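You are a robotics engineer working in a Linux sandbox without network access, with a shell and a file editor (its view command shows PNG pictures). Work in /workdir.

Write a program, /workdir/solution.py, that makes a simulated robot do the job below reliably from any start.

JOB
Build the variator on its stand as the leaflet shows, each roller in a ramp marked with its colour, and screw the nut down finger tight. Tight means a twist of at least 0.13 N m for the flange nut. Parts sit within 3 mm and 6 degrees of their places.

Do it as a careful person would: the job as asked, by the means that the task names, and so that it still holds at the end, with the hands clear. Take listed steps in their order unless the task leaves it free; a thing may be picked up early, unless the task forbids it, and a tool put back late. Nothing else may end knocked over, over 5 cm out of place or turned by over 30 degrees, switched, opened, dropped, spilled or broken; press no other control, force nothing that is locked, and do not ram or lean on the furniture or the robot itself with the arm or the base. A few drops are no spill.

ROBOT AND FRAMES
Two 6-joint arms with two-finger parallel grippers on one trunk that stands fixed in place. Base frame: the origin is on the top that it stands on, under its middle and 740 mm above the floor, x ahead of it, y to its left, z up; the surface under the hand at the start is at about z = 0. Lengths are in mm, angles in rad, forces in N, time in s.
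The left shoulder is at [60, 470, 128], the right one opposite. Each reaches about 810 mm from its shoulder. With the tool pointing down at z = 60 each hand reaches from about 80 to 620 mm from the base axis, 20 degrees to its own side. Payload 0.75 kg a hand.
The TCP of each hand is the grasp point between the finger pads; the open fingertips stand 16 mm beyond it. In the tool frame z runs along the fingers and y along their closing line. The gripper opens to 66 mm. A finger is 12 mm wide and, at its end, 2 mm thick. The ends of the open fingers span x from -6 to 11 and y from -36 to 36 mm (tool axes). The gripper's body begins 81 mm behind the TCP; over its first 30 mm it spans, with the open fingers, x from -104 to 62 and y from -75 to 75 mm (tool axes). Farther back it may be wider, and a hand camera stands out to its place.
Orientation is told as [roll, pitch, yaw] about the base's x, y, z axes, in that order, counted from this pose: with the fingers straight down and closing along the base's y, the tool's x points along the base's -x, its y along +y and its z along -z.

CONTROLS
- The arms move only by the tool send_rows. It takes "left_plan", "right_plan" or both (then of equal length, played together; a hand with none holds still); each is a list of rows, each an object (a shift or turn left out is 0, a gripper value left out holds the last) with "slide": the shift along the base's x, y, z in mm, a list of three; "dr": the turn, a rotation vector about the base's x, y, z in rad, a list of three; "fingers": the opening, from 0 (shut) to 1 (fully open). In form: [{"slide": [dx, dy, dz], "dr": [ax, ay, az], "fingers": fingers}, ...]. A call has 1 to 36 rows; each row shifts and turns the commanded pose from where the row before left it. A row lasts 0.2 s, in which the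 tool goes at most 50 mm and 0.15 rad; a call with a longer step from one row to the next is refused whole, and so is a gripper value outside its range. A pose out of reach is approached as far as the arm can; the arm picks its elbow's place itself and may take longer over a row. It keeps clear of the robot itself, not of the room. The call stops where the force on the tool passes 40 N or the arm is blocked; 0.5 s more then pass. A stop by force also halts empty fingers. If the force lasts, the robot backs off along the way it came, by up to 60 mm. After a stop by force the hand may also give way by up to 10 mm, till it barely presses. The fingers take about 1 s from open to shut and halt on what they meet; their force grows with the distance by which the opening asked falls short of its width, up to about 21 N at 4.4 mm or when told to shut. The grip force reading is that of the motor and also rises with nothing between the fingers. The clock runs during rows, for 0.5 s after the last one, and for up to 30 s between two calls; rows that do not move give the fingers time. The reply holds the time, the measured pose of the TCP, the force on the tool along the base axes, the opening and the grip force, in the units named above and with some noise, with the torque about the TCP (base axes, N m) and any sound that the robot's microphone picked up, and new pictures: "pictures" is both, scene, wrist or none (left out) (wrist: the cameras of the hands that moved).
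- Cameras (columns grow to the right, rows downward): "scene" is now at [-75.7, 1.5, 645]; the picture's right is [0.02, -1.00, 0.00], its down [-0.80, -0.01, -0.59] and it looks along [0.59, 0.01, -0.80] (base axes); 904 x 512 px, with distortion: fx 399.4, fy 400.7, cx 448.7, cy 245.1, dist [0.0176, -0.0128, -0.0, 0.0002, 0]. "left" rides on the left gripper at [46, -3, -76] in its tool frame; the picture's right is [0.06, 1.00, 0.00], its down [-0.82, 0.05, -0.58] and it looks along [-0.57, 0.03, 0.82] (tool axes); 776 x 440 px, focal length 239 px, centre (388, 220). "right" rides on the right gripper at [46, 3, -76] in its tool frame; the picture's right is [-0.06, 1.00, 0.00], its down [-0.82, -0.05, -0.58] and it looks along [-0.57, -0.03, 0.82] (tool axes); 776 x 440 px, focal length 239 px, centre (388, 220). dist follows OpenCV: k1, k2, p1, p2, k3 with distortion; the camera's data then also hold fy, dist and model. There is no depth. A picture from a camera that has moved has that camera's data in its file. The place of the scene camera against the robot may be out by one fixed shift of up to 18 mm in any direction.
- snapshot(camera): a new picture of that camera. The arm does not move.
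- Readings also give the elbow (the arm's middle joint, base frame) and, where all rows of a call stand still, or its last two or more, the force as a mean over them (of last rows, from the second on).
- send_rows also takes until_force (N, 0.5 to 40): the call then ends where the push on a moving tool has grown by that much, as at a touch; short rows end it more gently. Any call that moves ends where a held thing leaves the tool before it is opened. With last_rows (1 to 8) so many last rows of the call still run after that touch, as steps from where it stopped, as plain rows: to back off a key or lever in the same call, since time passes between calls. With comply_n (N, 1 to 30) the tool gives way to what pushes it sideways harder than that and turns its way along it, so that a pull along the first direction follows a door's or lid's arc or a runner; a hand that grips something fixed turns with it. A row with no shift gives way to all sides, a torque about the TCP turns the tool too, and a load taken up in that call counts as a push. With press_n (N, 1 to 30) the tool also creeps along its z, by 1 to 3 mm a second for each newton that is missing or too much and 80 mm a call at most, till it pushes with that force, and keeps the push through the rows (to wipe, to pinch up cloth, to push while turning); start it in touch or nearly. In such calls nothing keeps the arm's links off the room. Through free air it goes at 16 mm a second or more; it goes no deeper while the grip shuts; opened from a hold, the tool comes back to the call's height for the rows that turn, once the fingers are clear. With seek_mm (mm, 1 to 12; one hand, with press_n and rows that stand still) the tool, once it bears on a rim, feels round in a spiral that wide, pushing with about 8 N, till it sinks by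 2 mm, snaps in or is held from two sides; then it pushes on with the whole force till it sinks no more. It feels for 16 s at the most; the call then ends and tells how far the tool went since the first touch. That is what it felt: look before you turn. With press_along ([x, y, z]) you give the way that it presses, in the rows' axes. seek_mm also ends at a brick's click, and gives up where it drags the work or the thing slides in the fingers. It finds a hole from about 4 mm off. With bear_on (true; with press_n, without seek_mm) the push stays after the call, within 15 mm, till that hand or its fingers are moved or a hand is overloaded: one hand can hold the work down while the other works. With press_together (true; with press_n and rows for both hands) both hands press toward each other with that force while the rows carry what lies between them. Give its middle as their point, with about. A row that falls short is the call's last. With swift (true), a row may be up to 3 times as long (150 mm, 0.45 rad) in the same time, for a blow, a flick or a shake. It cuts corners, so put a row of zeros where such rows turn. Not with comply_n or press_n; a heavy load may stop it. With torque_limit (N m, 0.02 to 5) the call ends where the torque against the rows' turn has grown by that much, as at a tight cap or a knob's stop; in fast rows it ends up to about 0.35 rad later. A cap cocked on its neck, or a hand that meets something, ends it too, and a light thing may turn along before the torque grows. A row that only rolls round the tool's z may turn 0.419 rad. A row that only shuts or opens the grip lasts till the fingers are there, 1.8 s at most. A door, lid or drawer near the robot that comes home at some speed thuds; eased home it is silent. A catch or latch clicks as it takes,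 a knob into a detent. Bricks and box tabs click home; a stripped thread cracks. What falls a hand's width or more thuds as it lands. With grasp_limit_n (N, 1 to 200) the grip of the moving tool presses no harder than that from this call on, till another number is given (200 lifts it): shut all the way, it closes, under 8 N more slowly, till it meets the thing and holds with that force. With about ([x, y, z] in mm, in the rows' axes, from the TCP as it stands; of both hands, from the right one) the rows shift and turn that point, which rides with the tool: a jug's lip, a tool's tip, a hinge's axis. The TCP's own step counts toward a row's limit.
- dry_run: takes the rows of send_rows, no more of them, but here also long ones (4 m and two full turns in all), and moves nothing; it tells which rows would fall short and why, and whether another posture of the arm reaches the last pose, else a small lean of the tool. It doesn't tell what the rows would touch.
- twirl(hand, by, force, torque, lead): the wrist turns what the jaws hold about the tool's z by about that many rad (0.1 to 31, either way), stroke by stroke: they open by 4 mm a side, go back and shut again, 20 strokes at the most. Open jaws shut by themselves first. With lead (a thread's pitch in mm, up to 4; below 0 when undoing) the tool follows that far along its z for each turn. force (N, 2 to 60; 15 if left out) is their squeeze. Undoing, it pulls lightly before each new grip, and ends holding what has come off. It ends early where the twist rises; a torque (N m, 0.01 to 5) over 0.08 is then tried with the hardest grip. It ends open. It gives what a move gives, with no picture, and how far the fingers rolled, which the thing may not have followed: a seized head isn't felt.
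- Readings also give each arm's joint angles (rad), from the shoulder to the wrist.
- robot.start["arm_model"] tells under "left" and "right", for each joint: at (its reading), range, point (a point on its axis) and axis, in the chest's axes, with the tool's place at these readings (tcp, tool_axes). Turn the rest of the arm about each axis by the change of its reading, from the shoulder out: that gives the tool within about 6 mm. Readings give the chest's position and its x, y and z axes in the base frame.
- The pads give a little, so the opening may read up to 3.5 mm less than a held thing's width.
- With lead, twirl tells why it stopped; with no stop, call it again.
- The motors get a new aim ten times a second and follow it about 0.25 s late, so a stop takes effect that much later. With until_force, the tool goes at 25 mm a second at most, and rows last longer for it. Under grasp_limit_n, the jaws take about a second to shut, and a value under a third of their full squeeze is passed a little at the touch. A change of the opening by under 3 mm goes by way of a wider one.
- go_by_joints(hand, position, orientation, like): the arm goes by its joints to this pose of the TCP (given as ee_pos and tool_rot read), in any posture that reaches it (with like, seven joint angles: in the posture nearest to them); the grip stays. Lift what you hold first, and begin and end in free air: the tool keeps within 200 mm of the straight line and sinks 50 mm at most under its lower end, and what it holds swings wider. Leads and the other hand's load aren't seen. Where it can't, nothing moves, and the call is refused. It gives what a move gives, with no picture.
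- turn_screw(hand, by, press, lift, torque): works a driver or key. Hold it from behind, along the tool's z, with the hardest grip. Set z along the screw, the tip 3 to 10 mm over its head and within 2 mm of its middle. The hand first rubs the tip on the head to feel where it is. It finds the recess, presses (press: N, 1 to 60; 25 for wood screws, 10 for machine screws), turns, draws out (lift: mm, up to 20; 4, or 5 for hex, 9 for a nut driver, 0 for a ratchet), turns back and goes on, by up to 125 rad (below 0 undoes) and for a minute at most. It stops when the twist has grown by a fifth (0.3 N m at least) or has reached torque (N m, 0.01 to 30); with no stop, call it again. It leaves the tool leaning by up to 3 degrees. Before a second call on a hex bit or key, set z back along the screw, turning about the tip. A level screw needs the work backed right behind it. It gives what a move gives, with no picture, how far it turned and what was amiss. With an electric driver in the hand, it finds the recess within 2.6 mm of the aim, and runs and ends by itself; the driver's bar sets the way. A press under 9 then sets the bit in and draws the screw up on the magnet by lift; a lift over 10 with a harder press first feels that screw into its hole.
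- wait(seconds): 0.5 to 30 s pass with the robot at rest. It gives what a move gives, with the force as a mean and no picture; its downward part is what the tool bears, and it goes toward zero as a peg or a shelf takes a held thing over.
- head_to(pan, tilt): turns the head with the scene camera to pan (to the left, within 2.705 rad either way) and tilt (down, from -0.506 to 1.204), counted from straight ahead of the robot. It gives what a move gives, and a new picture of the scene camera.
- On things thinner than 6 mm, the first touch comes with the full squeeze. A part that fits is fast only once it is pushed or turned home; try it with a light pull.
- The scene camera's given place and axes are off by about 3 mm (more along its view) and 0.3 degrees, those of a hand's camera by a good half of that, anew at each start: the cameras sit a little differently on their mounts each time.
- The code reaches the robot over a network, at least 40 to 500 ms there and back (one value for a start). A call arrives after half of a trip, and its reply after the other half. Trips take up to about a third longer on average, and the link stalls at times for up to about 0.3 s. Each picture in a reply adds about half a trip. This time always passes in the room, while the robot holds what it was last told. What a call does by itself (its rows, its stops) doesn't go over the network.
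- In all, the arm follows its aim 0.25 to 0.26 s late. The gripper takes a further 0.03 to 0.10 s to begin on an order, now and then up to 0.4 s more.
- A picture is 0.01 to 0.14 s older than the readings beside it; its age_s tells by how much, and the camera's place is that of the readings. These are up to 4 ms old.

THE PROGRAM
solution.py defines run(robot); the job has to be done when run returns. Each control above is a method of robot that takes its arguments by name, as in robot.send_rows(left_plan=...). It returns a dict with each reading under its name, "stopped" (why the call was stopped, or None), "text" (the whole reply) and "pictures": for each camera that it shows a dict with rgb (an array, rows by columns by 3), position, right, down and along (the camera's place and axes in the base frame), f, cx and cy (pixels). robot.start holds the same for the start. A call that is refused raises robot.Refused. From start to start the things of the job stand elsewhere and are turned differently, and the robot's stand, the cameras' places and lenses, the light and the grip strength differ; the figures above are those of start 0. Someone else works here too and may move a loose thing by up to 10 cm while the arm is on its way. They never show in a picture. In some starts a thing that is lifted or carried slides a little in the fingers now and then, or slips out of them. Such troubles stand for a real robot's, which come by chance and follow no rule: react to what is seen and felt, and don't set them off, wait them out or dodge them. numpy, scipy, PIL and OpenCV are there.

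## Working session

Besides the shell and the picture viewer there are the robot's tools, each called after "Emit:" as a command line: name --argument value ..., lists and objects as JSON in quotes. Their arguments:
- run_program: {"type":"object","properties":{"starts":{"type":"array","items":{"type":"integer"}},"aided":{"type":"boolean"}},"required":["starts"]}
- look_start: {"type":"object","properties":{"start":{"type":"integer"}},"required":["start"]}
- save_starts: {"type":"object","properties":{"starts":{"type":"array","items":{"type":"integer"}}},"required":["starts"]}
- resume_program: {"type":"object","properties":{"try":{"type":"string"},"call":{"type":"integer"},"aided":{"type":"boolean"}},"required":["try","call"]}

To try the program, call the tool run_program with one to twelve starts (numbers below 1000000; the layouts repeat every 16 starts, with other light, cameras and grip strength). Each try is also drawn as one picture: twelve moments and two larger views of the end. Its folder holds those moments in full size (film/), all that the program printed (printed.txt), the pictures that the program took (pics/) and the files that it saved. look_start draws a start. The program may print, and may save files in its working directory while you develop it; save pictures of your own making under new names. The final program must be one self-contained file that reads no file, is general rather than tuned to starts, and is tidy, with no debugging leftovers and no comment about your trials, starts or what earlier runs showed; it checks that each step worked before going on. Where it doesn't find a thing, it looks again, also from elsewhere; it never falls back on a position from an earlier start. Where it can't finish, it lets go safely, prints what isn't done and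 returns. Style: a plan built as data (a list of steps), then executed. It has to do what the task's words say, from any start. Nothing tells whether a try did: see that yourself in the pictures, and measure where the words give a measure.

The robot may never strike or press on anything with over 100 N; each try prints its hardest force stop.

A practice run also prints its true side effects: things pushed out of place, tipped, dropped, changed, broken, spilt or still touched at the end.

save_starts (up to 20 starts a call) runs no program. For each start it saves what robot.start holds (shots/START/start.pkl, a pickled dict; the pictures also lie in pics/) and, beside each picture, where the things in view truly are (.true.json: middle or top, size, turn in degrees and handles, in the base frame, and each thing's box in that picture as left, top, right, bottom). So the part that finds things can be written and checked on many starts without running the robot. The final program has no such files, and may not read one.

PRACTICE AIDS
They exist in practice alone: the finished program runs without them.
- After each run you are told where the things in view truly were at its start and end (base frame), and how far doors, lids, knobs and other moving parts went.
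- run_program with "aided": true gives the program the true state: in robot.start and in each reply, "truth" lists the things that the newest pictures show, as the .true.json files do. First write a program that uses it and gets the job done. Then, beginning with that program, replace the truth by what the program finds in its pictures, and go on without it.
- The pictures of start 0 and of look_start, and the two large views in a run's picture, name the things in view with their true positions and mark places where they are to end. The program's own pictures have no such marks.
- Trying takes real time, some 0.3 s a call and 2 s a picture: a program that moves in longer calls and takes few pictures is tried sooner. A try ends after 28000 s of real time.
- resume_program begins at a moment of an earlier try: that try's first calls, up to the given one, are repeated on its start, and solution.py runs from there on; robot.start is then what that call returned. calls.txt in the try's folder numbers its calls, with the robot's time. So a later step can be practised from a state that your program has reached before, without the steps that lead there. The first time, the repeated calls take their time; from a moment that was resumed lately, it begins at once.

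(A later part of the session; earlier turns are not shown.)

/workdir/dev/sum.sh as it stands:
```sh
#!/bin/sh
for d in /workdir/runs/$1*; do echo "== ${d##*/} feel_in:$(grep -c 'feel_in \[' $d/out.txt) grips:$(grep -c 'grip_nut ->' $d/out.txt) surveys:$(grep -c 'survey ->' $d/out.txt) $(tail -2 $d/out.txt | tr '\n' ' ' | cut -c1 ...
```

Emit:
run_program --starts '[113,114,115,116,117,118,119,120]' --aided true

```text
start 113: the program ran to its end; ended at 781 s after 414 calls; force stops 0; side effects: none; picture: runs/026_start113/film.png
truly, at the start (base frame, mm): steel sleeve middle [369.0, 253.0, 29.0], turned 144.0 degrees; variator pulley middle [310.0, 105.0, 24.0], turned 23.0 degrees; red roller middle [301.0, -195.0, 19.0], turned 0.0 degrees; green roller middle [246.0, -195.0, 19.0], turned 0.0 degrees; red roller middle [246.0, -257.0, 19.0], turned 0.0 degrees; green roller middle [301.0, -257.0, 19.0], turned 0.0 degrees; red roller middle [301.0, -319.0, 19.0], turned 0.0 degrees; green roller middle [246.0, -319.0, 19.0], turned 0.0 degrees; ramp plate middle [427.0, -363.0, 21.0], turned -37.0 degrees; flange nut middle [447.0, -106.0, 16.0], turned -48.0 degrees; brown shorts middle [366.0, 566.0, 38.0], its own corners (two of the hem, then the upper outer ends) [[376.0, 612.0, 5.0], [246.0, 603.0, 5.0], [248.0, 498.0, 10.0], [396.0, 473.0, 6.0]], the middle of its top edge [290.0, 546.0, 5.0], 18% lying open; small yellow tub middle [345.0, 560.0, 43.0], turned -90.0 degrees; variator stand middle [295.0, -60.0, 49.0], turned -90.0 degrees; variator parts board middle [340.0, -60.0, 7.0], turned -90.0 degrees
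truly, at the end (base frame, mm): variator pulley middle [296.0, -58.0, 49.0], turned 31.0 degrees; red roller middle [271.0, -45.0, 50.0], turned -29.0 degrees; red roller middle [319.0, -43.0, 50.0], turned -149.0 degrees; green roller middle [272.0, -72.0, 50.0], turned -149.0 degrees; ramp plate middle [296.0, -58.0, 65.0], turned 30.0 degrees; flange nut middle [296.0, -59.0, 82.0], turned -47.0 degrees; brown shorts middle [366.0, 566.0, 38.0], its own corners (two of the hem, then the upper outer ends) [[376.0, 612.0, 5.0], [246.0, 603.0, 5.0], [248.0, 498.0, 10.0], [396.0, 473.0, 6.0]], the middle of its top edge [290.0, 546.0, 5.0], 18% lying open; small yellow tub middle [345.0, 560.0, 43.0], turned -90.0 degrees; red t-shirt middle [343.0, -784.0, 53.0], its own corners (two of the hem, then the upper outer ends) [[334.0, -719.0, 6.0], [308.0, -731.0, 5.0], [345.0, -698.0, 5.0], [237.0, -763.0, 58.0]], the middle of its top edge [306.0, -817.0, 107.0], 11% lying open; large white tub middle [235.0, -790.0, 43.0], turned -90.0 degrees; green t-shirt middle [105.0, -783.0, 53.0], its own corners (two of the hem, then the upper outer ends) [[171.0, -774.0, 6.0], [159.0, -748.0, 5.0], [192.0, -785.0, 5.0], [127.0, -677.0, 58.0]], the middle of its top edge [73.0, -746.0, 107.0], 11% lying open; variator stand middle [296.0, -59.0, 49.0], turned -90.0 degrees; variator parts board middle [340.0, -59.0, 7.0], turned -90.0 degrees

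start 114: the program ran to its end; ended at 806 s after 384 calls; force stops 0; side effects: none; picture: runs/026_start114/film.png
truly, at the start (base frame, mm): steel sleeve middle [382.0, -94.0, 29.0], turned 41.0 degrees; variator pulley middle [401.0, 145.0, 24.0], turned -172.0 degrees; red roller middle [301.0, -195.0, 19.0], turned 0.0 degrees; green roller middle [246.0, -195.0, 19.0], turned 0.0 degrees; red roller middle [246.0, -257.0, 19.0], turned 0.0 degrees; green roller middle [301.0, -257.0, 19.0], turned 0.0 degrees; red roller middle [301.0, -319.0, 19.0], turned 0.0 degrees; green roller middle [246.0, -319.0, 19.0], turned 0.0 degrees; ramp plate middle [403.0, -306.0, 21.0], turned -54.0 degrees; flange nut middle [138.0, -128.0, 6.0], turned 4.0 degrees; brown shorts middle [365.0, 567.0, 38.0], its own corners (two of the hem, then the upper outer ends) [[376.0, 612.0, 5.0], [246.0, 603.0, 5.0], [247.0, 498.0, 10.0], [395.0, 473.0, 6.0]], the middle of its top edge [290.0, 546.0, 5.0], 18% lying open; small yellow tub middle [345.0, 560.0, 43.0], turned -90.0 degrees; red t-shirt middle [344.0, -784.0, 53.0], its own corners (two of the hem, then the upper outer ends) [[334.0, -719.0, 6.0], [308.0, -731.0, 5.0], [345.0, -698.0, 5.0], [237.0, -763.0, 58.0]], the middle of its top edge [307.0, -817.0, 107.0], 11% lying open
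truly, at the end (base frame, mm): variator pulley middle [296.0, -57.0, 49.0], turned 152.0 degrees; green roller middle [295.0, -29.0, 50.0], turned -88.0 degrees; red roller middle [320.0, -42.0, 50.0], turned 32.0 degrees; red roller middle [296.0, -85.0, 50.0], turned -88.0 degrees; green roller middle [321.0, -70.0, 50.0], turned -28.0 degrees; ramp plate middle [296.0, -57.0, 65.0], turned -89.0 degrees; flange nut middle [296.0, -57.0, 82.0], turned -47.0 degrees; brown shorts middle [365.0, 567.0, 38.0], its own corners (two of the hem, then the upper outer ends) [[376.0, 612.0, 5.0], [246.0, 603.0, 5.0], [247.0, 498.0, 10.0], [395.0, 473.0, 6.0]], the middle of its top edge [290.0, 546.0, 5.0], 18% lying open; small yellow tub middle [345.0, 560.0, 43.0], turned -90.0 degrees; red t-shirt middle [344.0, -784.0, 53.0], its own corners (two of the hem, then the upper outer ends) [[334.0, -719.0, 6.0], [308.0, -731.0, 5.0], [345.0, -698.0, 5.0], [237.0, -763.0, 58.0]], the middle of its top edge [307.0, -817.0, 107.0], 11% lying open; large white tub middle [235.0, -790.0, 43.0], turned -90.0 degrees; green t-shirt middle [106.0, -783.0, 53.0], its own corners (two of the hem, then the upper outer ends) [[171.0, -774.0, 6.0], [160.0, -748.0, 5.0], [192.0, -785.0, 5.0], [127.0, -676.0, 58.0]], the middle of its top edge [73.0, -746.0, 107.0], 11% lying open

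start 115: the program ran to its end; ended at 451 s after 114 calls; force stops 0; side effects: va boss on the floor; picture: runs/026_start115/film.png
truly, at the start (base frame, mm): steel sleeve middle [174.0, -201.0, 19.0], turned 174.0 degrees; variator pulley middle [366.0, 219.0, 24.0], turned -40.0 degrees; red roller middle [301.0, -195.0, 19.0], turned 0.0 degrees; green roller middle [246.0, -195.0, 19.0], turned 0.0 degrees; red roller middle [246.0, -257.0, 19.0], turned 0.0 degrees; green roller middle [301.0, -257.0, 19.0], turned 0.0 degrees; red roller middle [301.0, -319.0, 19.0], turned 0.0 degrees; green roller middle [246.0, -319.0, 19.0], turned 0.0 degrees; ramp plate middle [431.0, -59.0, 21.0], turned 101.0 degrees; flange nut middle [477.0, -161.0, 12.0], turned -85.0 degrees; brown shorts middle [365.0, 567.0, 38.0], its own corners (two of the hem, then the upper outer ends) [[376.0, 612.0, 5.0], [246.0, 603.0, 5.0], [247.0, 498.0, 10.0], [395.0, 473.0, 6.0]], the middle of its top edge [290.0, 546.0, 5.0], 18% lying open; small yellow tub middle [345.0, 560.0, 43.0], turned -90.0 degrees; variator stand middle [295.0, -60.0, 49.0], turned -90.0 degrees
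truly, at the end (base frame, mm): variator pulley middle [366.0, 219.0, 24.0], turned -40.0 degrees; red roller middle [301.0, -195.0, 19.0], turned 0.0 degrees; green roller middle [246.0, -195.0, 19.0], turned 0.0 degrees; red roller middle [246.0, -257.0, 19.0], turned 0.0 degrees; green roller middle [301.0, -257.0, 19.0], turned 0.0 degrees; red roller middle [301.0, -319.0, 19.0], turned 0.0 degrees; green roller middle [246.0, -319.0, 19.0], turned 0.0 degrees; ramp plate middle [431.0, -59.0, 21.0], turned 101.0 degrees; flange nut middle [477.0, -161.0, 12.0], turned -85.0 degrees; brown shorts middle [365.0, 567.0, 38.0], its own corners (two of the hem, then the upper outer ends) [[376.0, 612.0, 5.0], [246.0, 603.0, 5.0], [247.0, 498.0, 10.0], [395.0, 473.0, 6.0]], the middle of its top edge [290.0, 546.0, 5.0], 18% lying open; small yellow tub middle [345.0, 560.0, 43.0], turned -90.0 degrees; red t-shirt middle [344.0, -784.0, 53.0], its own corners (two of the hem, then the upper outer ends) [[334.0, -719.0, 6.0], [308.0, -731.0, 5.0], [345.0, -698.0, 5.0], [237.0, -763.0, 58.0]], the middle of its top edge [307.0, -817.0, 107.0], 11% lying open; large white tub middle [235.0, -790.0, 43.0], turned -90.0 degrees

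start 116: the program ran to its end; ended at 626 s after 309 calls; force stops 0; side effects: none; picture: runs/026_start116/film.png
truly, at the start (base frame, mm): steel sleeve middle [430.0, -119.0, 29.0], turned -103.0 degrees; variator pulley middle [166.0, -74.0, 15.0], turned -97.0 degrees; red roller middle [301.0, -195.0, 19.0], turned 0.0 degrees; green roller middle [246.0, -195.0, 19.0], turned 0.0 degrees; red roller middle [246.0, -257.0, 19.0], turned 0.0 degrees; green roller middle [301.0, -257.0, 19.0], turned 0.0 degrees; red roller middle [301.0, -319.0, 19.0], turned 0.0 degrees; green roller middle [246.0, -319.0, 19.0], turned 0.0 degrees; ramp plate middle [408.0, -344.0, 21.0], turned 124.0 degrees; flange nut middle [258.0, 107.0, 16.0], turned -50.0 degrees; brown shorts middle [366.0, 566.0, 38.0], its own corners (two of the hem, then the upper outer ends) [[376.0, 612.0, 5.0], [246.0, 603.0, 5.0], [248.0, 498.0, 10.0], [396.0, 473.0, 6.0]], the middle of its top edge [290.0, 546.0, 5.0], 18% lying open; small yellow tub middle [345.0, 560.0, 43.0], turned -90.0 degrees; red t-shirt middle [343.0, -784.0, 53.0], its own corners (two of the hem, then the upper outer ends) [[334.0, -719.0, 6.0], [308.0, -731.0, 5.0], [345.0, -698.0, 5.0], [237.0, -763.0, 58.0]], the middle of its top edge [306.0, -817.0, 107.0], 11% lying open; large white tub middle [235.0, -790.0, 43.0], turned -90.0 degrees; variator leaflet middle [609.0, -137.0, 133.0], turned -90.0 degrees
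truly, at the end (base frame, mm): variator pulley middle [296.0, -58.0, 49.0], turned -108.0 degrees; ramp plate middle [296.0, -58.0, 65.0], turned 131.0 degrees; flange nut middle [296.0, -58.0, 82.0], turned -106.0 degrees; brown shorts middle [366.0, 566.0, 38.0], its own corners (two of the hem, then the upper outer ends) [[376.0, 612.0, 5.0], [246.0, 603.0, 5.0], [248.0, 498.0, 10.0], [396.0, 473.0, 6.0]], the middle of its top edge [290.0, 546.0, 5.0], 18% lying open; small yellow tub middle [345.0, 560.0, 43.0], turned -90.0 degrees; red t-shirt middle [343.0, -784.0, 53.0], its own corners (two of the hem, then the upper outer ends) [[334.0, -719.0, 6.0], [308.0, -731.0, 5.0], [345.0, -698.0, 5.0], [237.0, -763.0, 58.0]], the middle of its top edge [306.0, -817.0, 107.0], 11% lying open; large white tub middle [235.0, -790.0, 43.0], turned -90.0 degrees; green t-shirt middle [105.0, -783.0, 53.0], its own corners (two of the hem, then the upper outer ends) [[171.0, -774.0, 6.0], [159.0, -748.0, 5.0], [192.0, -785.0, 5.0], [127.0, -677.0, 58.0]], the middle of its top edge [73.0, -746.0, 107.0], 11% lying open; variator leaflet middle [609.0, -137.0, 133.0], turned -90.0 degrees; variator stand middle [296.0, -58.0, 49.0], turned -90.0 degrees

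start 117: the program ran to its end; ended at 659 s after 295 calls; force stops 0; side effects: none; picture: runs/026_start117/film.png
truly, at the start (base frame, mm): steel sleeve middle [412.0, 72.0, 29.0], turned 121.0 degrees; variator pulley middle [267.0, 127.0, 24.0], turned 103.0 degrees; red roller middle [301.0, -195.0, 19.0], turned 0.0 degrees; green roller middle [246.0, -195.0, 19.0], turned 0.0 degrees; red roller middle [246.0, -257.0, 19.0], turned 0.0 degrees; green roller middle [301.0, -257.0, 19.0], turned 0.0 degrees; red roller middle [301.0, -319.0, 19.0], turned 0.0 degrees; green roller middle [246.0, -319.0, 19.0], turned 0.0 degrees; ramp plate middle [419.0, -247.0, 21.0], turned 151.0 degrees; flange nut middle [167.0, -123.0, 6.0], turned 12.0 degrees; brown shorts middle [365.0, 567.0, 38.0], its own corners (two of the hem, then the upper outer ends) [[376.0, 612.0, 5.0], [246.0, 603.0, 5.0], [247.0, 498.0, 10.0], [395.0, 473.0, 6.0]], the middle of its top edge [290.0, 546.0, 5.0], 18% lying open; small yellow tub middle [345.0, 560.0, 43.0], turned -90.0 degrees
truly, at the end (base frame, mm): steel sleeve middle [295.0, -60.0, 45.0], turned 67.0 degrees; variator pulley middle [294.0, -60.0, 49.0], turned 32.0 degrees; red roller middle [296.0, -88.0, 50.0], turned 92.0 degrees; green roller middle [270.0, -74.0, 50.0], turned 32.0 degrees; red roller middle [270.0, -47.0, 50.0], turned -28.0 degrees; green roller middle [325.0, -75.0, 54.0], turned -110.0 degrees; red roller middle [318.0, -45.0, 50.0], turned 32.0 degrees; green roller middle [293.0, -32.0, 50.0], turned 92.0 degrees; ramp plate middle [419.0, -247.0, 21.0], turned 151.0 degrees; flange nut middle [167.0, -123.0, 6.0], turned 12.0 degrees; brown shorts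 middle [365.0, 567.0, 38.0], its own corners (two of the hem, then the upper outer ends) [[376.0, 612.0, 5.0], [246.0, 603.0, 5.0], [247.0, 498.0, 10.0], [395.0, 473.0, 6.0]], the middle of its top edge [290.0, 546.0, 5.0], 18% lying open; small yellow tub middle [345.0, 560.0, 43.0], turned -90.0 degrees; red t-shirt middle [344.0, -784.0, 53.0], its own corners (two of the hem, then the upper outer ends) [[334.0, -719.0, 6.0], [308.0, -731.0, 5.0], [345.0, -698.0, 5.0], [237.0, -763.0, 58.0]], the middle of its top edge [307.0, -817.0, 107.0], 11% lying open; large white tub middle [235.0, -790.0, 43.0], turned -90.0 degrees; green t-shirt middle [106.0, -783.0, 53.0], its own corners (two of the hem, then the upper outer ends) [[171.0, -774.0, 6.0], [160.0, -748.0, 5.0], [192.0, -785.0, 5.0], [127.0, -676.0, 58.0]], the middle of its top edge [73.0, -746.0, 107.0], 11% lying open

start 118: the program ran to its end; ended at 819 s after 377 calls; force stops 0; side effects: none; picture: runs/026_start118/film.png
truly, at the start (base frame, mm): steel sleeve middle [439.0, 91.0, 29.0], turned 66.0 degrees; variator pulley middle [239.0, 160.0, 24.0], turned 160.0 degrees; red roller middle [301.0, -195.0, 19.0], turned 0.0 degrees; green roller middle [246.0, -195.0, 19.0], turned 0.0 degrees; red roller middle [246.0, -257.0, 19.0], turned 0.0 degrees; green roller middle [301.0, -257.0, 19.0], turned 0.0 degrees; red roller middle [301.0, -319.0, 19.0], turned 0.0 degrees; green roller middle [246.0, -319.0, 19.0], turned 0.0 degrees; ramp plate middle [402.0, -270.0, 21.0], turned -90.0 degrees; flange nut middle [439.0, -183.0, 16.0], turned -19.0 degrees; variator stand middle [295.0, -60.0, 49.0], turned -90.0 degrees; variator parts board middle [340.0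, -60.0, 7.0], turned -90.0 degrees; variator leaflet middle [605.0, -45.0, 133.0], turned -87.0 degrees
truly, at the end (base frame, mm): variator pulley middle [296.0, -58.0, 49.0], turned 151.0 degrees; red roller middle [320.0, -44.0, 50.0], turned 31.0 degrees; green roller middle [273.0, -73.0, 50.0], turned -149.0 degrees; ramp plate middle [296.0, -58.0, 65.0], turned -89.0 degrees; flange nut middle [296.0, -58.0, 82.0], turned 13.0 degrees; brown shorts middle [366.0, 566.0, 38.0], its own corners (two of the hem, then the upper outer ends) [[376.0, 612.0, 5.0], [246.0, 603.0, 5.0], [248.0, 498.0, 10.0], [396.0, 473.0, 6.0]], the middle of its top edge [290.0, 546.0, 5.0], 18% lying open; small yellow tub middle [345.0, 560.0, 43.0], turned -90.0 degrees; red t-shirt middle [343.0, -784.0, 53.0], its own corners (two of the hem, then the upper outer ends) [[334.0, -719.0, 6.0], [308.0, -731.0, 5.0], [345.0, -698.0, 5.0], [237.0, -763.0, 58.0]], the middle of its top edge [306.0, -817.0, 107.0], 11% lying open; large white tub middle [235.0, -790.0, 43.0], turned -90.0 degrees; green t-shirt middle [105.0, -783.0, 53.0], its own corners (two of the hem, then the upper outer ends) [[171.0, -774.0, 6.0], [159.0, -748.0, 5.0], [192.0, -785.0, 5.0], [127.0, -677.0, 58.0]], the middle of its top edge [73.0, -746.0, 107.0], 11% lying open; variator stand middle [296.0, -58.0, 49.0], turned -90.0 degrees

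start 119: the program ran to its end; ended at 860 s after 461 calls; force stops 0; side effects: none; picture: runs/026_start119/film.png
truly, at the start (base frame, mm): steel sleeve middle [171.0, -163.0, 12.0], turned -90.0 degrees; variator pulley middle [353.0, 185.0, 24.0], turned -107.0 degrees; red roller middle [301.0, -195.0, 19.0], turned 0.0 degrees; green roller middle [246.0, -195.0, 19.0], turned 0.0 degrees; red roller middle [246.0, -257.0, 19.0], turned 0.0 degrees; green roller middle [301.0, -257.0, 19.0], turned 0.0 degrees; red roller middle [301.0, -319.0, 19.0], turned 0.0 degrees; green roller middle [246.0, -319.0, 19.0], turned 0.0 degrees; ramp plate middle [425.0, -350.0, 21.0], turned 171.0 degrees; flange nut middle [418.0, -119.0, 16.0], turned 63.0 degrees; brown shorts middle [365.0, 567.0, 38.0], its own corners (two of the hem, then the upper outer ends) [[376.0, 612.0, 5.0], [246.0, 603.0, 5.0], [247.0, 498.0, 10.0], [395.0, 473.0, 6.0]], the middle of its top edge [290.0, 546.0, 5.0], 18% lying open; small yellow tub middle [345.0, 560.0, 43.0], turned -90.0 degrees
truly, at the end (base frame, mm): variator pulley middle [296.0, -59.0, 49.0], turned 150.0 degrees; green roller middle [297.0, -31.0, 50.0], turned 90.0 degrees; red roller middle [272.0, -44.0, 50.0], turned -30.0 degrees; green roller middle [321.0, -72.0, 50.0], turned -30.0 degrees; red roller middle [296.0, -87.0, 50.0], turned -90.0 degrees; green roller middle [272.0, -73.0, 50.0], turned 30.0 degrees; ramp plate middle [296.0, -59.0, 65.0], turned 149.0 degrees; flange nut middle [296.0, -59.0, 82.0], turned -1.0 degrees; brown shorts middle [365.0, 567.0, 38.0], its own corners (two of the hem, then the upper outer ends) [[376.0, 612.0, 5.0], [246.0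, 603.0, 5.0], [247.0, 498.0, 10.0], [395.0, 473.0, 6.0]], the middle of its top edge [290.0, 546.0, 5.0], 18% lying open; small yellow tub middle [345.0, 560.0, 43.0], turned -90.0 degrees; red t-shirt middle [344.0, -784.0, 53.0], its own corners (two of the hem, then the upper outer ends) [[334.0, -719.0, 6.0], [308.0, -731.0, 5.0], [345.0, -698.0, 5.0], [237.0, -763.0, 58.0]], the middle of its top edge [307.0, -817.0, 107.0], 11% lying open; large white tub middle [235.0, -790.0, 43.0], turned -90.0 degrees; green t-shirt middle [106.0, -783.0, 53.0], its own corners (two of the hem, then the upper outer ends) [[171.0, -774.0, 6.0], [160.0, -748.0, 5.0], [192.0, -785.0, 5.0], [127.0, -676.0, 58.0]], the middle of its top edge [73.0, -746.0, 107.0], 11% lying open; variator stand middle [296.0, -59.0, 49.0], turned -90.0 degrees; variator parts board middle [340.0, -59.0, 7.0], turned -90.0 degrees

start 120: the program ran to its end; ended at 758 s after 361 calls; force stops 0; side effects: none; picture: runs/026_start120/film.png
truly, at the start (base frame, mm): steel sleeve middle [231.0, 81.0, 29.0], turned 16.0 degrees; variator pulley middle [419.0, 201.0, 24.0], turned -171.0 degrees; red roller middle [301.0, -195.0, 19.0], turned 0.0 degrees; green roller middle [246.0, -195.0, 19.0], turned 0.0 degrees; red roller middle [246.0, -257.0, 19.0], turned 0.0 degrees; green roller middle [301.0, -257.0, 19.0], turned 0.0 degrees; red roller middle [301.0, -319.0, 19.0], turned 0.0 degrees; green roller middle [246.0, -319.0, 19.0], turned 0.0 degrees; ramp plate middle [436.0, -316.0, 21.0], turned -158.0 degrees; flange nut middle [166.0, -196.0, 6.0], turned -143.0 degrees; brown shorts middle [366.0, 566.0, 38.0], its own corners (two of the hem,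 then the upper outer ends) [[376.0, 612.0, 5.0], [246.0, 603.0, 5.0], [248.0, 498.0, 10.0], [396.0, 473.0, 6.0]], the middle of its top edge [290.0, 546.0, 5.0], 18% lying open; small yellow tub middle [345.0, 560.0, 43.0], turned -90.0 degrees; variator stand middle [295.0, -60.0, 49.0], turned -90.0 degrees; variator parts board middle [340.0, -60.0, 7.0], turned -90.0 degrees
truly, at the end (base frame, mm): steel sleeve middle [296.0, -58.0, 45.0], turned -8.0 degrees; variator pulley middle [296.0, -58.0, 49.0], turned 150.0 degrees; red roller middle [271.0, -45.0, 50.0], turned -30.0 degrees; green roller middle [320.0, -72.0, 50.0], turned -30.0 degrees; ramp plate middle [296.0, -58.0, 65.0], turned -90.0 degrees; flange nut middle [296.0, -58.0, 82.0], turned -168.0 degrees; brown shorts middle [366.0, 566.0, 38.0], its own corners (two of the hem, then the upper outer ends) [[376.0, 612.0, 5.0], [246.0, 603.0, 5.0], [248.0, 498.0, 10.0], [396.0, 473.0, 6.0]], the middle of its top edge [290.0, 546.0, 5.0], 18% lying open; small yellow tub middle [345.0, 560.0, 43.0], turned -90.0 degrees; red t-shirt middle [343.0, -784.0, 53.0], its own corners (two of the hem, then the upper outer ends) [[334.0, -719.0, 6.0], [308.0, -731.0, 5.0], [345.0, -698.0, 5.0], [237.0, -763.0, 58.0]], the middle of its top edge [306.0, -817.0, 107.0], 11% lying open; large white tub middle [235.0, -790.0, 43.0], turned -90.0 degrees; green t-shirt middle [105.0, -783.0, 53.0], its own corners (two of the hem, then the upper outer ends) [[171.0, -774.0, 6.0], [159.0, -748.0, 5.0], [192.0, -785.0, 5.0], [127.0, -677.0, 58.0]], the middle of its top edge [73.0, -746.0, 107.0], 11% lying open; variator stand middle [296.0, -58.0, 49.0], turned -90.0 degrees
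```

```bash
cd /workdir; sh dev/sum.sh 026 12
```

```text
== 026_start113 feel_in:2 grips:7 surveys:1 The variator is built; the nut took 0.29 N m. cpu 76 mem 288 
  60  24      FAILED the sleeve slipped out of the left hand
  67  26  is_mounted -> False 
 260 136    FAILED the red roller slipped out of the right hand
 262 137  is_laid -> False 
 536 307    FAILED the flange nut slipped out of the right hand
 537 308  nut_is_on -> False 
== 026_start114 feel_in:0 grips:7 surveys:1 The variator is built; the nut took 0.35 N m. cpu 96 mem 297 
 118  56      FAILED the pulley slipped out of the left hand
 125  58  is_mounted -> False 
 234  99    STOPPED stopped in row 11 (right hand): the held thing left the tool; the commanded pose is now th
 234  99    FAILED the pulley slipped out of the right hand
 237 100  is_mounted -> False 
 405 193    FAILED the green roller slipped out of the right hand
 487 237    FAILED the ramp plate slipped out of the right hand
 490 238  is_mounted -> False 
== 026_start115 feel_in:0 grips:0 surveys:10 Not done: slide the sleeve onto the shaft; slide the pulley onto the sleeve; lay red roller 1 in a ramp of its
  44  16    FAILED the sleeve slipped out of the right hand
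  46  17  is_mounted -> False 
 134  37      FAILED the sleeve is no longer where it was seen
 140  38  is_mounted -> False 
 199  59      FAILED the sleeve is no longer where it was seen
 204  60  is_mounted -> False 
 385  94      FAILED no way was found to take the sleeve from [360. 189.  21.]
 393  96  is_mounted -> False 
 441 112      FAILED the sleeve is no longer where it was seen
 447 113  is_mounted -> False 
== 026_start116 feel_in:0 grips:7 surveys:2 The variator is built; the nut took 0.31 N m. cpu 29 mem 287 
  95  50    FAILED the pulley slipped out of the right hand
 249 137    FAILED the green roller slipped out of the right hand
 251 138  is_laid -> False 
 408 218      FAILED the flange nut slipped out of the left hand
 416 220  nut_is_on -> False 
== 026_start117 feel_in:2 grips:0 surveys:11 Not done: lay green roller 3 in a ramp of its colour; set the ramp plate on, its slides over the ribs; start t
  94  43    FAILED the sleeve slipped out of the right hand
  96  44  is_mounted -> False 
 232 107      FAILED the pulley is no longer where it was seen
 234 108  is_mounted -> False 
 493 268    FAILED the green roller slipped out of the right hand
 499 270  is_laid -> False 
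 524 272      FAILED no way was found to take the green roller from [320. -74.  53.]
 527 273  is_laid -> False 
 569 279      FAILED no way was found to take the green roller from [320. -75.  53.]
 572 280  is_laid -> False 
 612 286      FAILED no way was found to take the green roller from [321. -75.  46.]
 615 287  is_laid -> False 
== 026_start118 feel_in:0 grips:7 surveys:1 The variator is built; the nut took 0.26 N m. cpu 141 mem 297 
 187  83    FAILED the pulley slipped out of the right hand
 189  84  is_mounted -> False 
 351 160    FAILED the red roller slipped out of the right hand
 353 161  is_laid -> False 
 537 256    FAILED the ramp plate slipped out of the right hand
 539 257  is_mounted -> False 
== 026_start119 feel_in:0 grips:7 surveys:1 The variator is built; the nut took 0.25 N m. cpu 59 mem 289 
 214 106    FAILED the red roller slipped out of the right hand
 215 107  is_laid -> False 
 637 357    FAILED the flange nut slipped out of the right hand
 638 358  nut_is_on -> False 
== 026_start120 feel_in:2 grips:7 surveys:1 The variator is built; the nut took 0.29 N m. cpu 75 mem 290 
 199  93        FAILED the pulley does not go in
 347 177    FAILED the green roller slipped out of the right hand
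 348 178  is_laid -> False 
 526 269    FAILED the flange nut slipped out of the right hand
 528 270  nut_is_on -> False 
```

```bash
cd /workdir; sed -n 1,400p runs/026_start115/out.txt | cut -c1-150 | grep -v "settle\|calibrate\|set_fingers" | head -120
```

```text
   0   0  get_ready
   0   0    survey
   5   3    survey ->  sleve:185,-201;474,-156;239,-215;253,15; puley:369,223;211,-207; ramte:437,-53;252,-210; flaut:486,-160;190,-205;246,-219;261,1
  14   4    #0 bare_stand fit[299.  -55.1   7.8]<t2 y-5> sh0.98 n188 d [-2.1 -0.5  7.8]
  14   4    #1 bare_stand fit[299.  -55.1   7.8]<t2 y-5> sh0.97 n188 d [-0. -0.  0.]
  18   5    #2 bare_stand fit[301.6 -54.3  10.6]<t0 y0> sh0.95 n184 d [ 0.5  0.3 10.6]
  18   5    #3 bare_stand fit[301.6 -54.3  10.6]<t0 y0> sh0.95 n184 d [-0. -0.  0.]
  24   6    #4 bare_stand fit[301.8 -55.7   9.5]<t0 y0> sh0.91 n184 d [ 0.7 -1.2  9.5]
  24   6    #5 bare_stand fit[301.8 -55.7   9.5]<t0 y0> sh0.91 n184 d [ 0. -0. -0.]
  24   6  is_ready
  24   6  is_ready -> True 
  24   6  mount sleeve
  24   6    inspect sleeve [ 185.2 -201.1   19. ]
  28   7      #6 sleeve fit[ 179.2 -196.2    1.3]<t0 y0> sh0.78 n82 d [ -6.    4.9 -17.7]
  28   7      #7 flange nut fit[ 182.2 -183.8    3.7]<t26 y-65> sh0.47 n76 d [  3.   12.5 -16.6]
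  28   7    inspect -> (right [ 179.2 -196.2    1.3]<t0 y0>) 
  28   7    pick right sleeve [ 179.2 -196.2    1.3]<t0 y0> [ 180.9 -193.5   39.8]<t0 y60>
  32   9      #8 sleeve fit[ 179.5 -195.9    0.6]<t1 y0> sh0.80 n82 d [ 0.3  0.3 -0.7]
  34  11      #9 sleeve fit[ 179.8 -196.1    0.3]<t1 y-0> sh0.89 n82 d [ 0.3 -0.2 -0.2]
  38  13      #10 sleeve fit[ 3.   0.  37.5]<t0 y60> sh0.89 n57 d [-0.5 -0.  -0.7]
  38  13    FAULT sleeve 14 15
  44  16    FAILED the sleeve slipped out of the right hand
slide the sleeve onto the shaft: the sleeve slipped out of the right hand
  44  16  is_mounted sleeve
  46  17    #11 sleeve fit[300.2 -56.8  24.2]<t0 y0> sh0.22 n82 d [-0.9 -2.2 -2.3]
  46  17  is_mounted -> False 
  46  17  mount sleeve
  46  17    inspect_askew sleeve [302.7 -53.1  42.4]
  49  18      #12 sleeve fit[388.  -54.4  28.7]<t88 y-68> sh0.65 n65 d [ 85.3  -1.3 -32.3]
  81  19      #13 sleeve fit[395.4 -58.8  28.9]<t90 y-65> sh0.34 n62 d [ 7.4 -4.4  0.2]
  81  19    inspect sleeve [ 474.7 -156.7   19. ]
  83  20      #14 sleeve fit[ 472.6 -161.6    9.6]<t0 y0> sh0.35 n81 d [-2.2 -4.9 -9.4]
  83  20    survey 0
  89  22    survey ->  sleve:239,-215;472,-156;248,-162;253,15; puley:370,223;434,-53; ramte:437,-53;244,-205; flaut:484,-160;246,-219;255,-166;261,16
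  89  22    inspect sleeve [ 239.1 -215.    29. ]
  95  23      #15 sleeve fit[ 213.7 -257.    22.1]<t89 y-0> sh0.45 n118 d [-25.4 -41.9  -6.9]
  97  24      #16 sleeve fit[ 212.7 -248.4   21.3]<t89 y0> sh0.36 n118 d [-20.    8.6  -1.1]
  97  24    inspect sleeve [ 472.8 -156.7   19. ]
 101  25      #17 sleeve fit[ 472.4 -168.2   12.2]<t90 y7> sh0.35 n118 d [ -0.3 -11.5  -6.8]
 101  25    survey 1
 106  27    survey ->  sleve:291,-216;472,-154;255,14;304,-163; puley:371,225;416,-51; ramte:439,-53;246,-204; flaut:484,-158;299,-221;262,14;313,-167
 106  27    inspect sleeve [ 291.1 -216.    29. ]
 112  28      #18 sleeve fit[ 247.8 -246.4   22.2]<t89 y90> sh0.39 n118 d [-43.3 -30.3  -6.8]
 114  29      #19 sleeve fit[ 214.5 -217.2   22.3]<t90 y-0> sh0.42 n62 d [-33.3  10.2  -0.3]
 114  29    inspect sleeve [ 472.6 -154.4   19. ]
 117  30      #20 sleeve fit[ 507.9 -157.9   12. ]<t90 y164> sh0.31 n118 d [35.3 -3.5 -7. ]
 117  30    inspect sleeve [255.4  14.5  29. ]
 121  31      #21 sleeve fit[249.7  -5.2  35.3]<t87 y-0> sh0.70 n118 d [ -5.7 -19.6   6.3]
 123  32      #22 sleeve fit[250.6  -6.5  35.4]<t89 y-0> sh0.68 n118 d [-18.1  -1.2  -1. ]
 123  32      #23 flange nut fit[257.9  -2.2  23.3]<t0 y36> sh0.18 n73 d [-11.7   4.5 -12.5]
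 123  32    inspect -> (right [250.6  -6.5  35.4]<t89 y-0>) 
 123  32    transfer -> ([288.6  -6.8  36.3]<t89 y180> [251.4  -6.5  44.7]<t30 y-180> [144.6 -68.2   0. ]<t0 y48>) 
 123  32    pick right sleeve [288.6  -6.8  36.3]<t89 y180> [251.4  -6.5  44.7]<t30 y-180>
 131  34      #24 sleeve fit[288.6  -4.4  37. ]<t86 y180> sh0.73 n118 d [0.1 2.4 0.7]
 134  37      #25 sleeve fit[289.6  -4.8  36.6]<t86 y-179> sh0.42 n60 d [ 1.  -0.4 -0.4]
 134  37      FAILED the sleeve is no longer where it was seen
 134  37    FAILED the sleeve is no longer where it was seen
slide the sleeve onto the shaft: the sleeve is no longer where it was seen
 134  37  is_mounted sleeve
 140  38    #26 sleeve fit[302.1 -55.4  27.6]<t0 y0> sh0.17 n82 d [ 0.9 -0.8  1.1]
 140  38  is_mounted -> False 
 140  38  mount sleeve
 140  38    inspect sleeve [ 291.1 -216.    29. ]
 143  39      #27 sleeve fit[ 257.3 -246.5   22. ]<t90 y90> sh0.42 n64 d [-33.9 -30.5  -7. ]
 145  40      #28 sleeve fit[ 249.6 -259.5   21.8]<t90 y92> sh0.41 n118 d [ -7.6 -32.   -0.3]
 145  40    survey 0
 150  42    survey ->  sleve:470,-154;241,-215;293,-216;250,-164; puley:369,223;434,-54; ramte:437,-53;245,-206; flaut:248,-219;482,-158;301,-221;257,
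 150  42    inspect sleeve [ 470.8 -154.8   19. ]
 157  43      #29 sleeve fit[ 475.5 -156.    -0.1]<t0 y0> sh0.33 n82 d [  4.7  -1.3 -19.1]
 157  43    inspect sleeve [ 241. -215.   29.]
 160  44      #30 sleeve fit[ 214.1 -232.8   21.6]<t90 y-0> sh0.45 n62 d [-26.9 -17.7  -7.4]
 162  45      #31 sleeve fit[ 213.1 -218.6   21.8]<t88 y-0> sh0.42 n118 d [-19.9  14.3   0.3]
 162  45    survey 1
 167  47    survey ->  sleve:291,-214;472,-154;253,14;236,-214; puley:371,225;436,-52; ramte:439,-53;246,-203; flaut:484,-158;299,-219;260,14;243,-219
 167  47    inspect sleeve [ 291.1 -214.1   29. ]
 173  48      #32 sleeve fit[ 258.9 -197.4   20.9]<t90 y-2> sh0.41 n118 d [-32.2  16.7  -8.1]
 175  49      #33 sleeve fit[ 243.6 -210.4   21.9]<t90 y-0> sh0.34 n62 d [-34.3 -12.2   1. ]
 175  49    inspect sleeve [ 472.6 -154.4   19. ]
 178  50      #34 sleeve fit[ 476.7 -162.1   22.2]<t90 y71> sh0.34 n120 d [ 4.1 -7.7  3.2]
 178  50    inspect sleeve [253.5  14.5  29. ]
 182  51      #35 sleeve fit[249.7  -6.5  35.3]<t86 y1> sh0.68 n118 d [ -3.8 -21.    6.3]
 185  52      #36 sleeve fit[250.3  -6.5  35.3]<t88 y-1> sh0.67 n118 d [-18.4  -0.3  -1.1]
 185  52      #37 flange nut fit[257.8  -1.9  23.2]<t0 y23> sh0.19 n73 d [-11.5   4.7 -12.6]
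 185  52    inspect -> (right [250.3  -6.5  35.3]<t88 y-1>) 
 185  52    transfer -> ([288.3  -6.8  36.3]<t88 y179> [251.1  -6.5  44.7]<t30 y-181> [144.6 -68.2   0. ]<t0 y48>) 
 185  52    pick right sleeve [288.3  -6.8  36.3]<t88 y179> [251.1  -6.5  44.7]<t30 y-181>
 193  54      #38 sleeve fit[288.7  -4.7  36.9]<t86 y180> sh0.74 n118 d [0.4 2.1 0.5]
 199  59      #39 sleeve fit[289.9  -4.7  36.4]<t86 y-178> sh0.38 n60 d [ 1.2  0.1 -0.5]
 199  59      FAILED the sleeve is no longer where it was seen
 199  59    FAILED the sleeve is no longer where it was seen
slide the sleeve onto the shaft: the sleeve is no longer where it was seen
 199  59  is_mounted sleeve
 204  60    #40 sleeve fit[299.1 -53.5  26.6]<t0 y0> sh0.23 n83 d [-2.   1.1  0.1]
 204  60  is_mounted -> False 
 204  60  mount sleeve
 204  60    inspect sleeve [ 291.1 -214.1   29. ]
 207  61      #41 sleeve fit[ 250.9 -246.4   22.2]<t90 y90> sh0.43 n118 d [-40.2 -32.3  -6.8]
 209  62      #42 sleeve fit[ 214.8 -232.6   21. ]<t89 y-0> sh0.42 n64 d [-36.2  -5.2  -1.3]
 209  62    survey 0
 214  64    survey ->  sleve:253,15;472,-154;293,-216;302,-162; puley:369,223;434,-53; ramte:437,-53;246,-202; flaut:484,-158;261,16;301,-221;311,-166
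 214  64    inspect sleeve [253.8  15.7  29. ]
 222  65      #43 sleeve fit[249.3  -5.9  35.3]<t87 y0> sh0.57 n118 d [ -4.5 -21.6   6.3]
 225  66      #44 sleeve fit[250.2 -21.9  35.2]<t88 y-0> sh0.62 n118 d [-18. -16.  -1.]
 225  66    inspect sleeve [ 472.8 -154.8   19. ]
 228  67      #45 sleeve fit[ 475.6 -159.5   -0.9]<t0 y-6> sh0.38 n82 d [  2.8  -4.8 -19.9]
 228  67    survey 1
 234  69    survey ->  sleve:291,-214;472,-154;255,16;304,-161; puley:371,225;435,-53; ramte:439,-53;246,-201; flaut:484,-158;299,-219;262,16;313,-165
 234  69    inspect sleeve [ 291.1 -214.1   29. ]
 240  70      #46 sleeve fit[ 251.2 -246.1   22.4]<t90 y90> sh0.56 n62 d [-39.9 -32.   -6.6]
 242  71      #47 sleeve fit[ 214.8 -216.7   22. ]<t90 y-0> sh0.44 n62 d [-36.4  10.4  -0.6]
 242  71    inspect sleeve [ 472.6 -154.4   19. ]
 245  72      #48 sleeve fit[ 507.8 -157.3   12.4]<t90 y165> sh0.32 n118 d [35.2 -2.9 -6.6]
 245  72    inspect sleeve [255.4  16.4  29. ]
 250  73      #49 sleeve fit[249.5  -6.   35.3]<t87 y0> sh0.70 n118 d [ -5.9 -22.4   6.3]
 252  74      #50 sleeve fit[250.6 -26.1  35.2]<t88 y-0> sh0.60 n118 d [-17.9 -20.1  -1.2]
 252  74    survey 2
 258  76    survey ->  sleve:304,-163;470,-155;291,-217;236,-215; puley:368,222;430,-51; ramte:436,-54;244,-208; flaut:482,-157;313,-166;299,-221;243,
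 258  76    inspect sleeve [ 304.5 -163.2   29. ]
 265  77      #51 sleeve fit[ 260.2 -182.1   20.9]<t90 y0> sh0.37 n62 d [-44.3 -18.9  -8.1]
 265  77    inspect sleeve [ 470.6 -155.1   19. ]
```

```bash
cd /workdir; awk '$1>=170 && $1<=240' runs/026_start120/out.txt | cut -c1-170 | head -60; echo; awk '$1>=200 && $1<=260' runs/026_start114/out.txt | cut -c1-170 | head -40
```

```text
 199  93        FAILED the pulley does not go in
 199  93      FAILED the pulley does not go in
 205  95    line_up  54
 205  95      #44 pulley fit[ 3.6 -0.2 36.2]<t1 y30> sh0.13 n271 d [-0.2 -0.2  0.8]
 205  95      #45 pulley fit[ 6.3  0.1 41.3]<t1 y30> sh0.37 n278 d [12.4  0.1 10.9]
 205  95      #46 pulley fit[ 4.9 -0.6 38.5]<t1 y18> sh0.34 n272 d [ 1.3 -0.4  2.3]
 205  95      #47 sleeved_stand fit[295.7 -59.2  10.2]<t0 y0> sh0.00 n0 d [0. 0. 0.]
 207  96      settle ->  [ 0.3  0.2 -0.6]
 207  96    lower [295.7 -59.2  34.4]<t0 y32> -3.00
 221 104    lower ->  gap 1.9 [([295.0, -59.0, 49.0], 151.0, 0)]
 223 106    set_fingers ->  44 w 44.1
 225 107  is_mounted pulley
 226 108    #48 pulley fit[295.2 -58.8  33.6]<t0 y32> sh0.83 n390 d [-0.5  0.4 -0.8]
 226 108    #49 pulley fit[295.2 -58.8  33.6]<t0 y32> sh0.83 n391 d [-0.5  0.4 -0.8]
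 226 108  is_mounted -> True 
 226 108  lay_roller red roller 0
 226 108    inspect red roller [ 297.8 -196.    18.6]
 229 109      #50 red roller fit[ 301.  -201.2   18.9]<t90 y91> sh0.86 n56 d [ 3.2 -5.2  0.3]
 229 109    inspect -> (right [ 301.  -201.2   18.9]<t90 y91>) 
 229 109    pick right red roller [ 301.  -201.2   18.9]<t90 y91> [ 304.4 -194.5   33.9]<t0 y1>
 234 111      #51 red roller fit[ 301.3 -201.1   19.3]<t90 y91> sh0.93 n42 d [0.3 0.1 0.4]
 236 112      settle ->  [-0.3  0.1  0.1]
 236 113      #52 red roller fit[ 301.2 -201.    19.4]<t90 y90> sh0.93 n44 d [-0.1  0.1  0.1]
 237 114      set_fingers ->  0 w 12.7
 239 115      #53 red roller fit[ 3.8 -6.6 14.6]<t90 y90> sh0.95 n21 d [ 0.1  0.  -0.3]

 200  81    inspect pulley [135.4  -2.   14. ]
 209  83      #38 pulley fit[135.1  -3.3   0.7]<t0 y39> sh0.95 n395 d [ -0.3  -1.3 -13.3]
 209  83    inspect -> (right [135.1  -3.3   0.7]<t0 y39>) 
 209  83    pick right pulley [135.1  -3.3   0.7]<t0 y39> [136.4  -0.2  36.8]<t0 y69>
 215  85      #39 pulley fit[134.7  -3.1   0.6]<t0 y39> sh0.94 n357 d [-0.4  0.2 -0.1]
 225  92      settle ->  [-1.1 -0.4  1.3]
 225  93      #40 pulley fit[134.6  -3.5   0.5]<t0 y39> sh0.95 n328 d [-0.1 -0.4 -0.2]
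 228  95      settle ->  [-0.3 -0.  -0.1]
 228  96      #41 pulley fit[134.8  -3.5   0.6]<t0 y39> sh0.95 n329 d [0.2 0.  0.1]
 229  97      set_fingers ->  0 w 31.8
 231  98      #42 pulley fit[ 3.6 -0.1 36.3]<t0 y30> sh0.93 n273 d [ 0.2 -0.1  0.4]
 231  98      #43 pulley fit[ 3.6 -0.1 36.3]<t0 y30> sh0.93 n273 d [ 0. -0.  0.]
 234  99    STOPPED stopped in row 11 (right hand): the held thing left the tool; the commanded pose is now the measured one
 234  99    FAILED the pulley slipped out of the right hand
 234  99  is_mounted pulley
 237 100    #44 pulley fit[291.3 -56.2  34.1]<t0 y104> sh0.08 n386 d [-0.7 -2.1 -0.3]
 237 100  is_mounted -> False 
 237 100  mount pulley
 237 100    inspect pulley [205.7 -25.   24. ]
 240 101      #45 pulley fit[196.7 -22.2   6.6]<t17 y59> sh0.96 n405 d [ -8.9   2.8 -17.4]
 240 101    inspect -> (right [196.7 -22.2   6.6]<t17 y59>) 
 240 101    pick right pulley [196.7 -22.2   6.6]<t17 y59> [186.5 -18.8  41.1]<t17 y89>
 246 103      #46 pulley fit[196.3 -21.6   7.3]<t17 y59> sh0.95 n346 d [-0.5  0.5  0.7]
 248 104      settle ->  [-0.1 -0.2 -0.5]
 248 105      #47 pulley fit[195.4 -21.4   8.2]<t16 y59> sh0.93 n327 d [-0.9  0.3  0.9]
 249 106      set_fingers ->  0 w 31.8
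 251 107      #48 pulley fit[ 3.  -0.  35.1]<t0 y30> sh0.92 n271 d [-0.2 -0.1 -0.3]
 251 107      #49 pulley fit[ 3.  -0.  35.1]<t0 y30> sh0.92 n271 d [-0. -0.  0.]
 255 108    #50 sleeved_stand fit[292.  -54.1  10.2]<t0 y0> sh0.00 n0 d [0. 0. 0.]
 255 108    line_up  54
 255 108      #51 pulley fit[ 3.  -0.  35.1]<t0 y30> sh0.92 n271 d [-0.  0.  0.]
 255 108      #52 pulley fit[ 3.  -0.  35.1]<t0 y30> sh0.92 n271 d [-0. -0.  0.]
 255 108      #53 sleeved_stand fit[292.  -54.1  10.2]<t0 y0> sh0.00 n0 d [0. 0. 0.]
```

```bash
cd /workdir; awk '$1>=100 && $1<=200' runs/026_start120/out.txt | cut -c1-170 | tail -42; cat dev/fv.py | head -30
```

```text
 101  45      #26 pulley fit[ 2.2  0.1 34.3]<t0 y-120> sh0.90 n267 d [-1.4  0.1 -2. ]
 101  45      #27 pulley fit[ 2.2  0.1 34.3]<t0 y-120> sh0.90 n267 d [ 0.  0. -0.]
 101  45    set_down left [129.8 -50.2   0. ]<t0 y38>
 107  46      #28 pulley fit[ 1.2  0.  39.7]<t3 y-118> sh0.41 n274 d [-1.  -0.   5.4]
 107  46      #29 pulley fit[ 2.4  0.1 41.8]<t0 y-118> sh0.93 n276 d [10.   0.  12.6]
 107  46      #30 pulley fit[ 2.4  0.1 41.8]<t0 y-118> sh0.94 n276 d [-0. -0.  0.]
 113  50      set_fingers ->  49 w 49.1
 114  51    inspect pulley [129.8 -50.2  14. ]
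 123  53      #31 pulley fit[130.2 -50.9  -0.8]<t0 y38> sh0.95 n396 d [  0.3  -0.7 -14.8]
 123  53    inspect -> (right [130.2 -50.9  -0.8]<t0 y38>) 
 123  53    pick right pulley [130.2 -50.9  -0.8]<t0 y38> [131.6 -47.7  35.2]<t0 y68>
 128  55      #32 pulley fit[130.3 -50.8  -0.8]<t0 y38> sh0.94 n348 d [ 0.2  0.1 -0. ]
 130  56      settle ->  [-0.  -0.4 -0.6]
 130  57      #33 pulley fit[130.5 -50.6  -0.2]<t0 y38> sh0.94 n328 d [0.1 0.2 0.6]
 132  58      set_fingers ->  0 w 31.5
 134  59      #34 pulley fit[ 3.7 -0.1 35.4]<t0 y30> sh0.94 n268 d [ 0.2 -0.1 -0.6]
 134  59      #35 pulley fit[ 3.7 -0.1 35.4]<t0 y30> sh0.94 n268 d [ 0. -0. -0.]
 138  60    #36 sleeved_stand fit[295.7 -59.2  10.2]<t0 y0> sh0.00 n0 d [0. 0. 0.]
 138  60    line_up  54
 138  60      #37 pulley fit[ 3.5  0.2 35.6]<t1 y30> sh0.17 n269 d [-0.3  0.2  0.2]
 138  60      #38 pulley fit[ 5.2 -0.7 42.8]<t1 y30> sh0.36 n280 d [11.2 -0.7 12.4]
 138  60      #39 pulley fit[ 4.4  0.1 37.4]<t1 y20> sh0.22 n283 d [ 0.9 -0.1  1.8]
 138  60      #40 sleeved_stand fit[295.7 -59.2  10.2]<t0 y0> sh0.00 n0 d [0. 0. 0.]
 143  63      settle ->  [ 0.3 -0.3  0.7]
 143  63    lower [295.7 -59.2  34.4]<t0 y32> -3.00
 157  72      #41 pulley fit[ 3.1 -0.1 35.1]<t0 y30> sh0.12 n269 d [-0.6 -0.  -0.3]
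 157  72      #42 pulley fit[ 6.2  0.1 41.5]<t1 y30> sh0.34 n279 d [12.2  0.1 11.2]
 157  72      #43 pulley fit[ 3.6 -0.2 35.2]<t1 y24> sh0.16 n273 d [ 0.4 -0.1  0.1]
 157  72      feel_in [295.7 -59.2  34.4]<t0 y32> 5.41
 199  93        FAILED the pulley does not go in
 199  93      FAILED the pulley does not go in
# view recorded fits: python dev/fv.py run idx...
import sys; sys.path.insert(0,'dev')
from devlib import *
def fits(run): return pickle.load(open(glob.glob('/workdir/runs/'+run+'*')[0]+'/fits.pkl','rb'))
def get(F,i):
    n,nm,pic,cam,clear,pose,share=F[i]
    v=View({**pic,'rgb':cv2.imread(pic['rgb'])[...,::-1]},Pose(*cam)); v.clear=cv2.imdecode(clear,0).astype(np.float32)/255
    K={k.name:k.shape for k in(SLEEVE,PULLEY,PLATE,NUT,*ROLLERS)}
    return v,K.get(nm) or globals().get(nm),Pose(*pose),share,nm
if __name__=='__main__':
    ims=[]
    for a in sys.argv[1:]:
        if '_' in a: F=fits(a); continue
        v,sh,P,share,nm=get(F,int(a.rstrip('f')))
        ims.append(overlay(v,[(sh,P)],size=int(os.environ.get('S',300)),box=(0,0,776,440) if a.endswith('f') else None,text='%s %s %.2f'%(a,nm,share)))
    save(ims,int(os.environ.get('C',5)))
```

```bash
cd /workdir; C=2 S=760 python dev/fv.py 026_start120 34f 37f 38f 42f
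```

```text
(no output)
```

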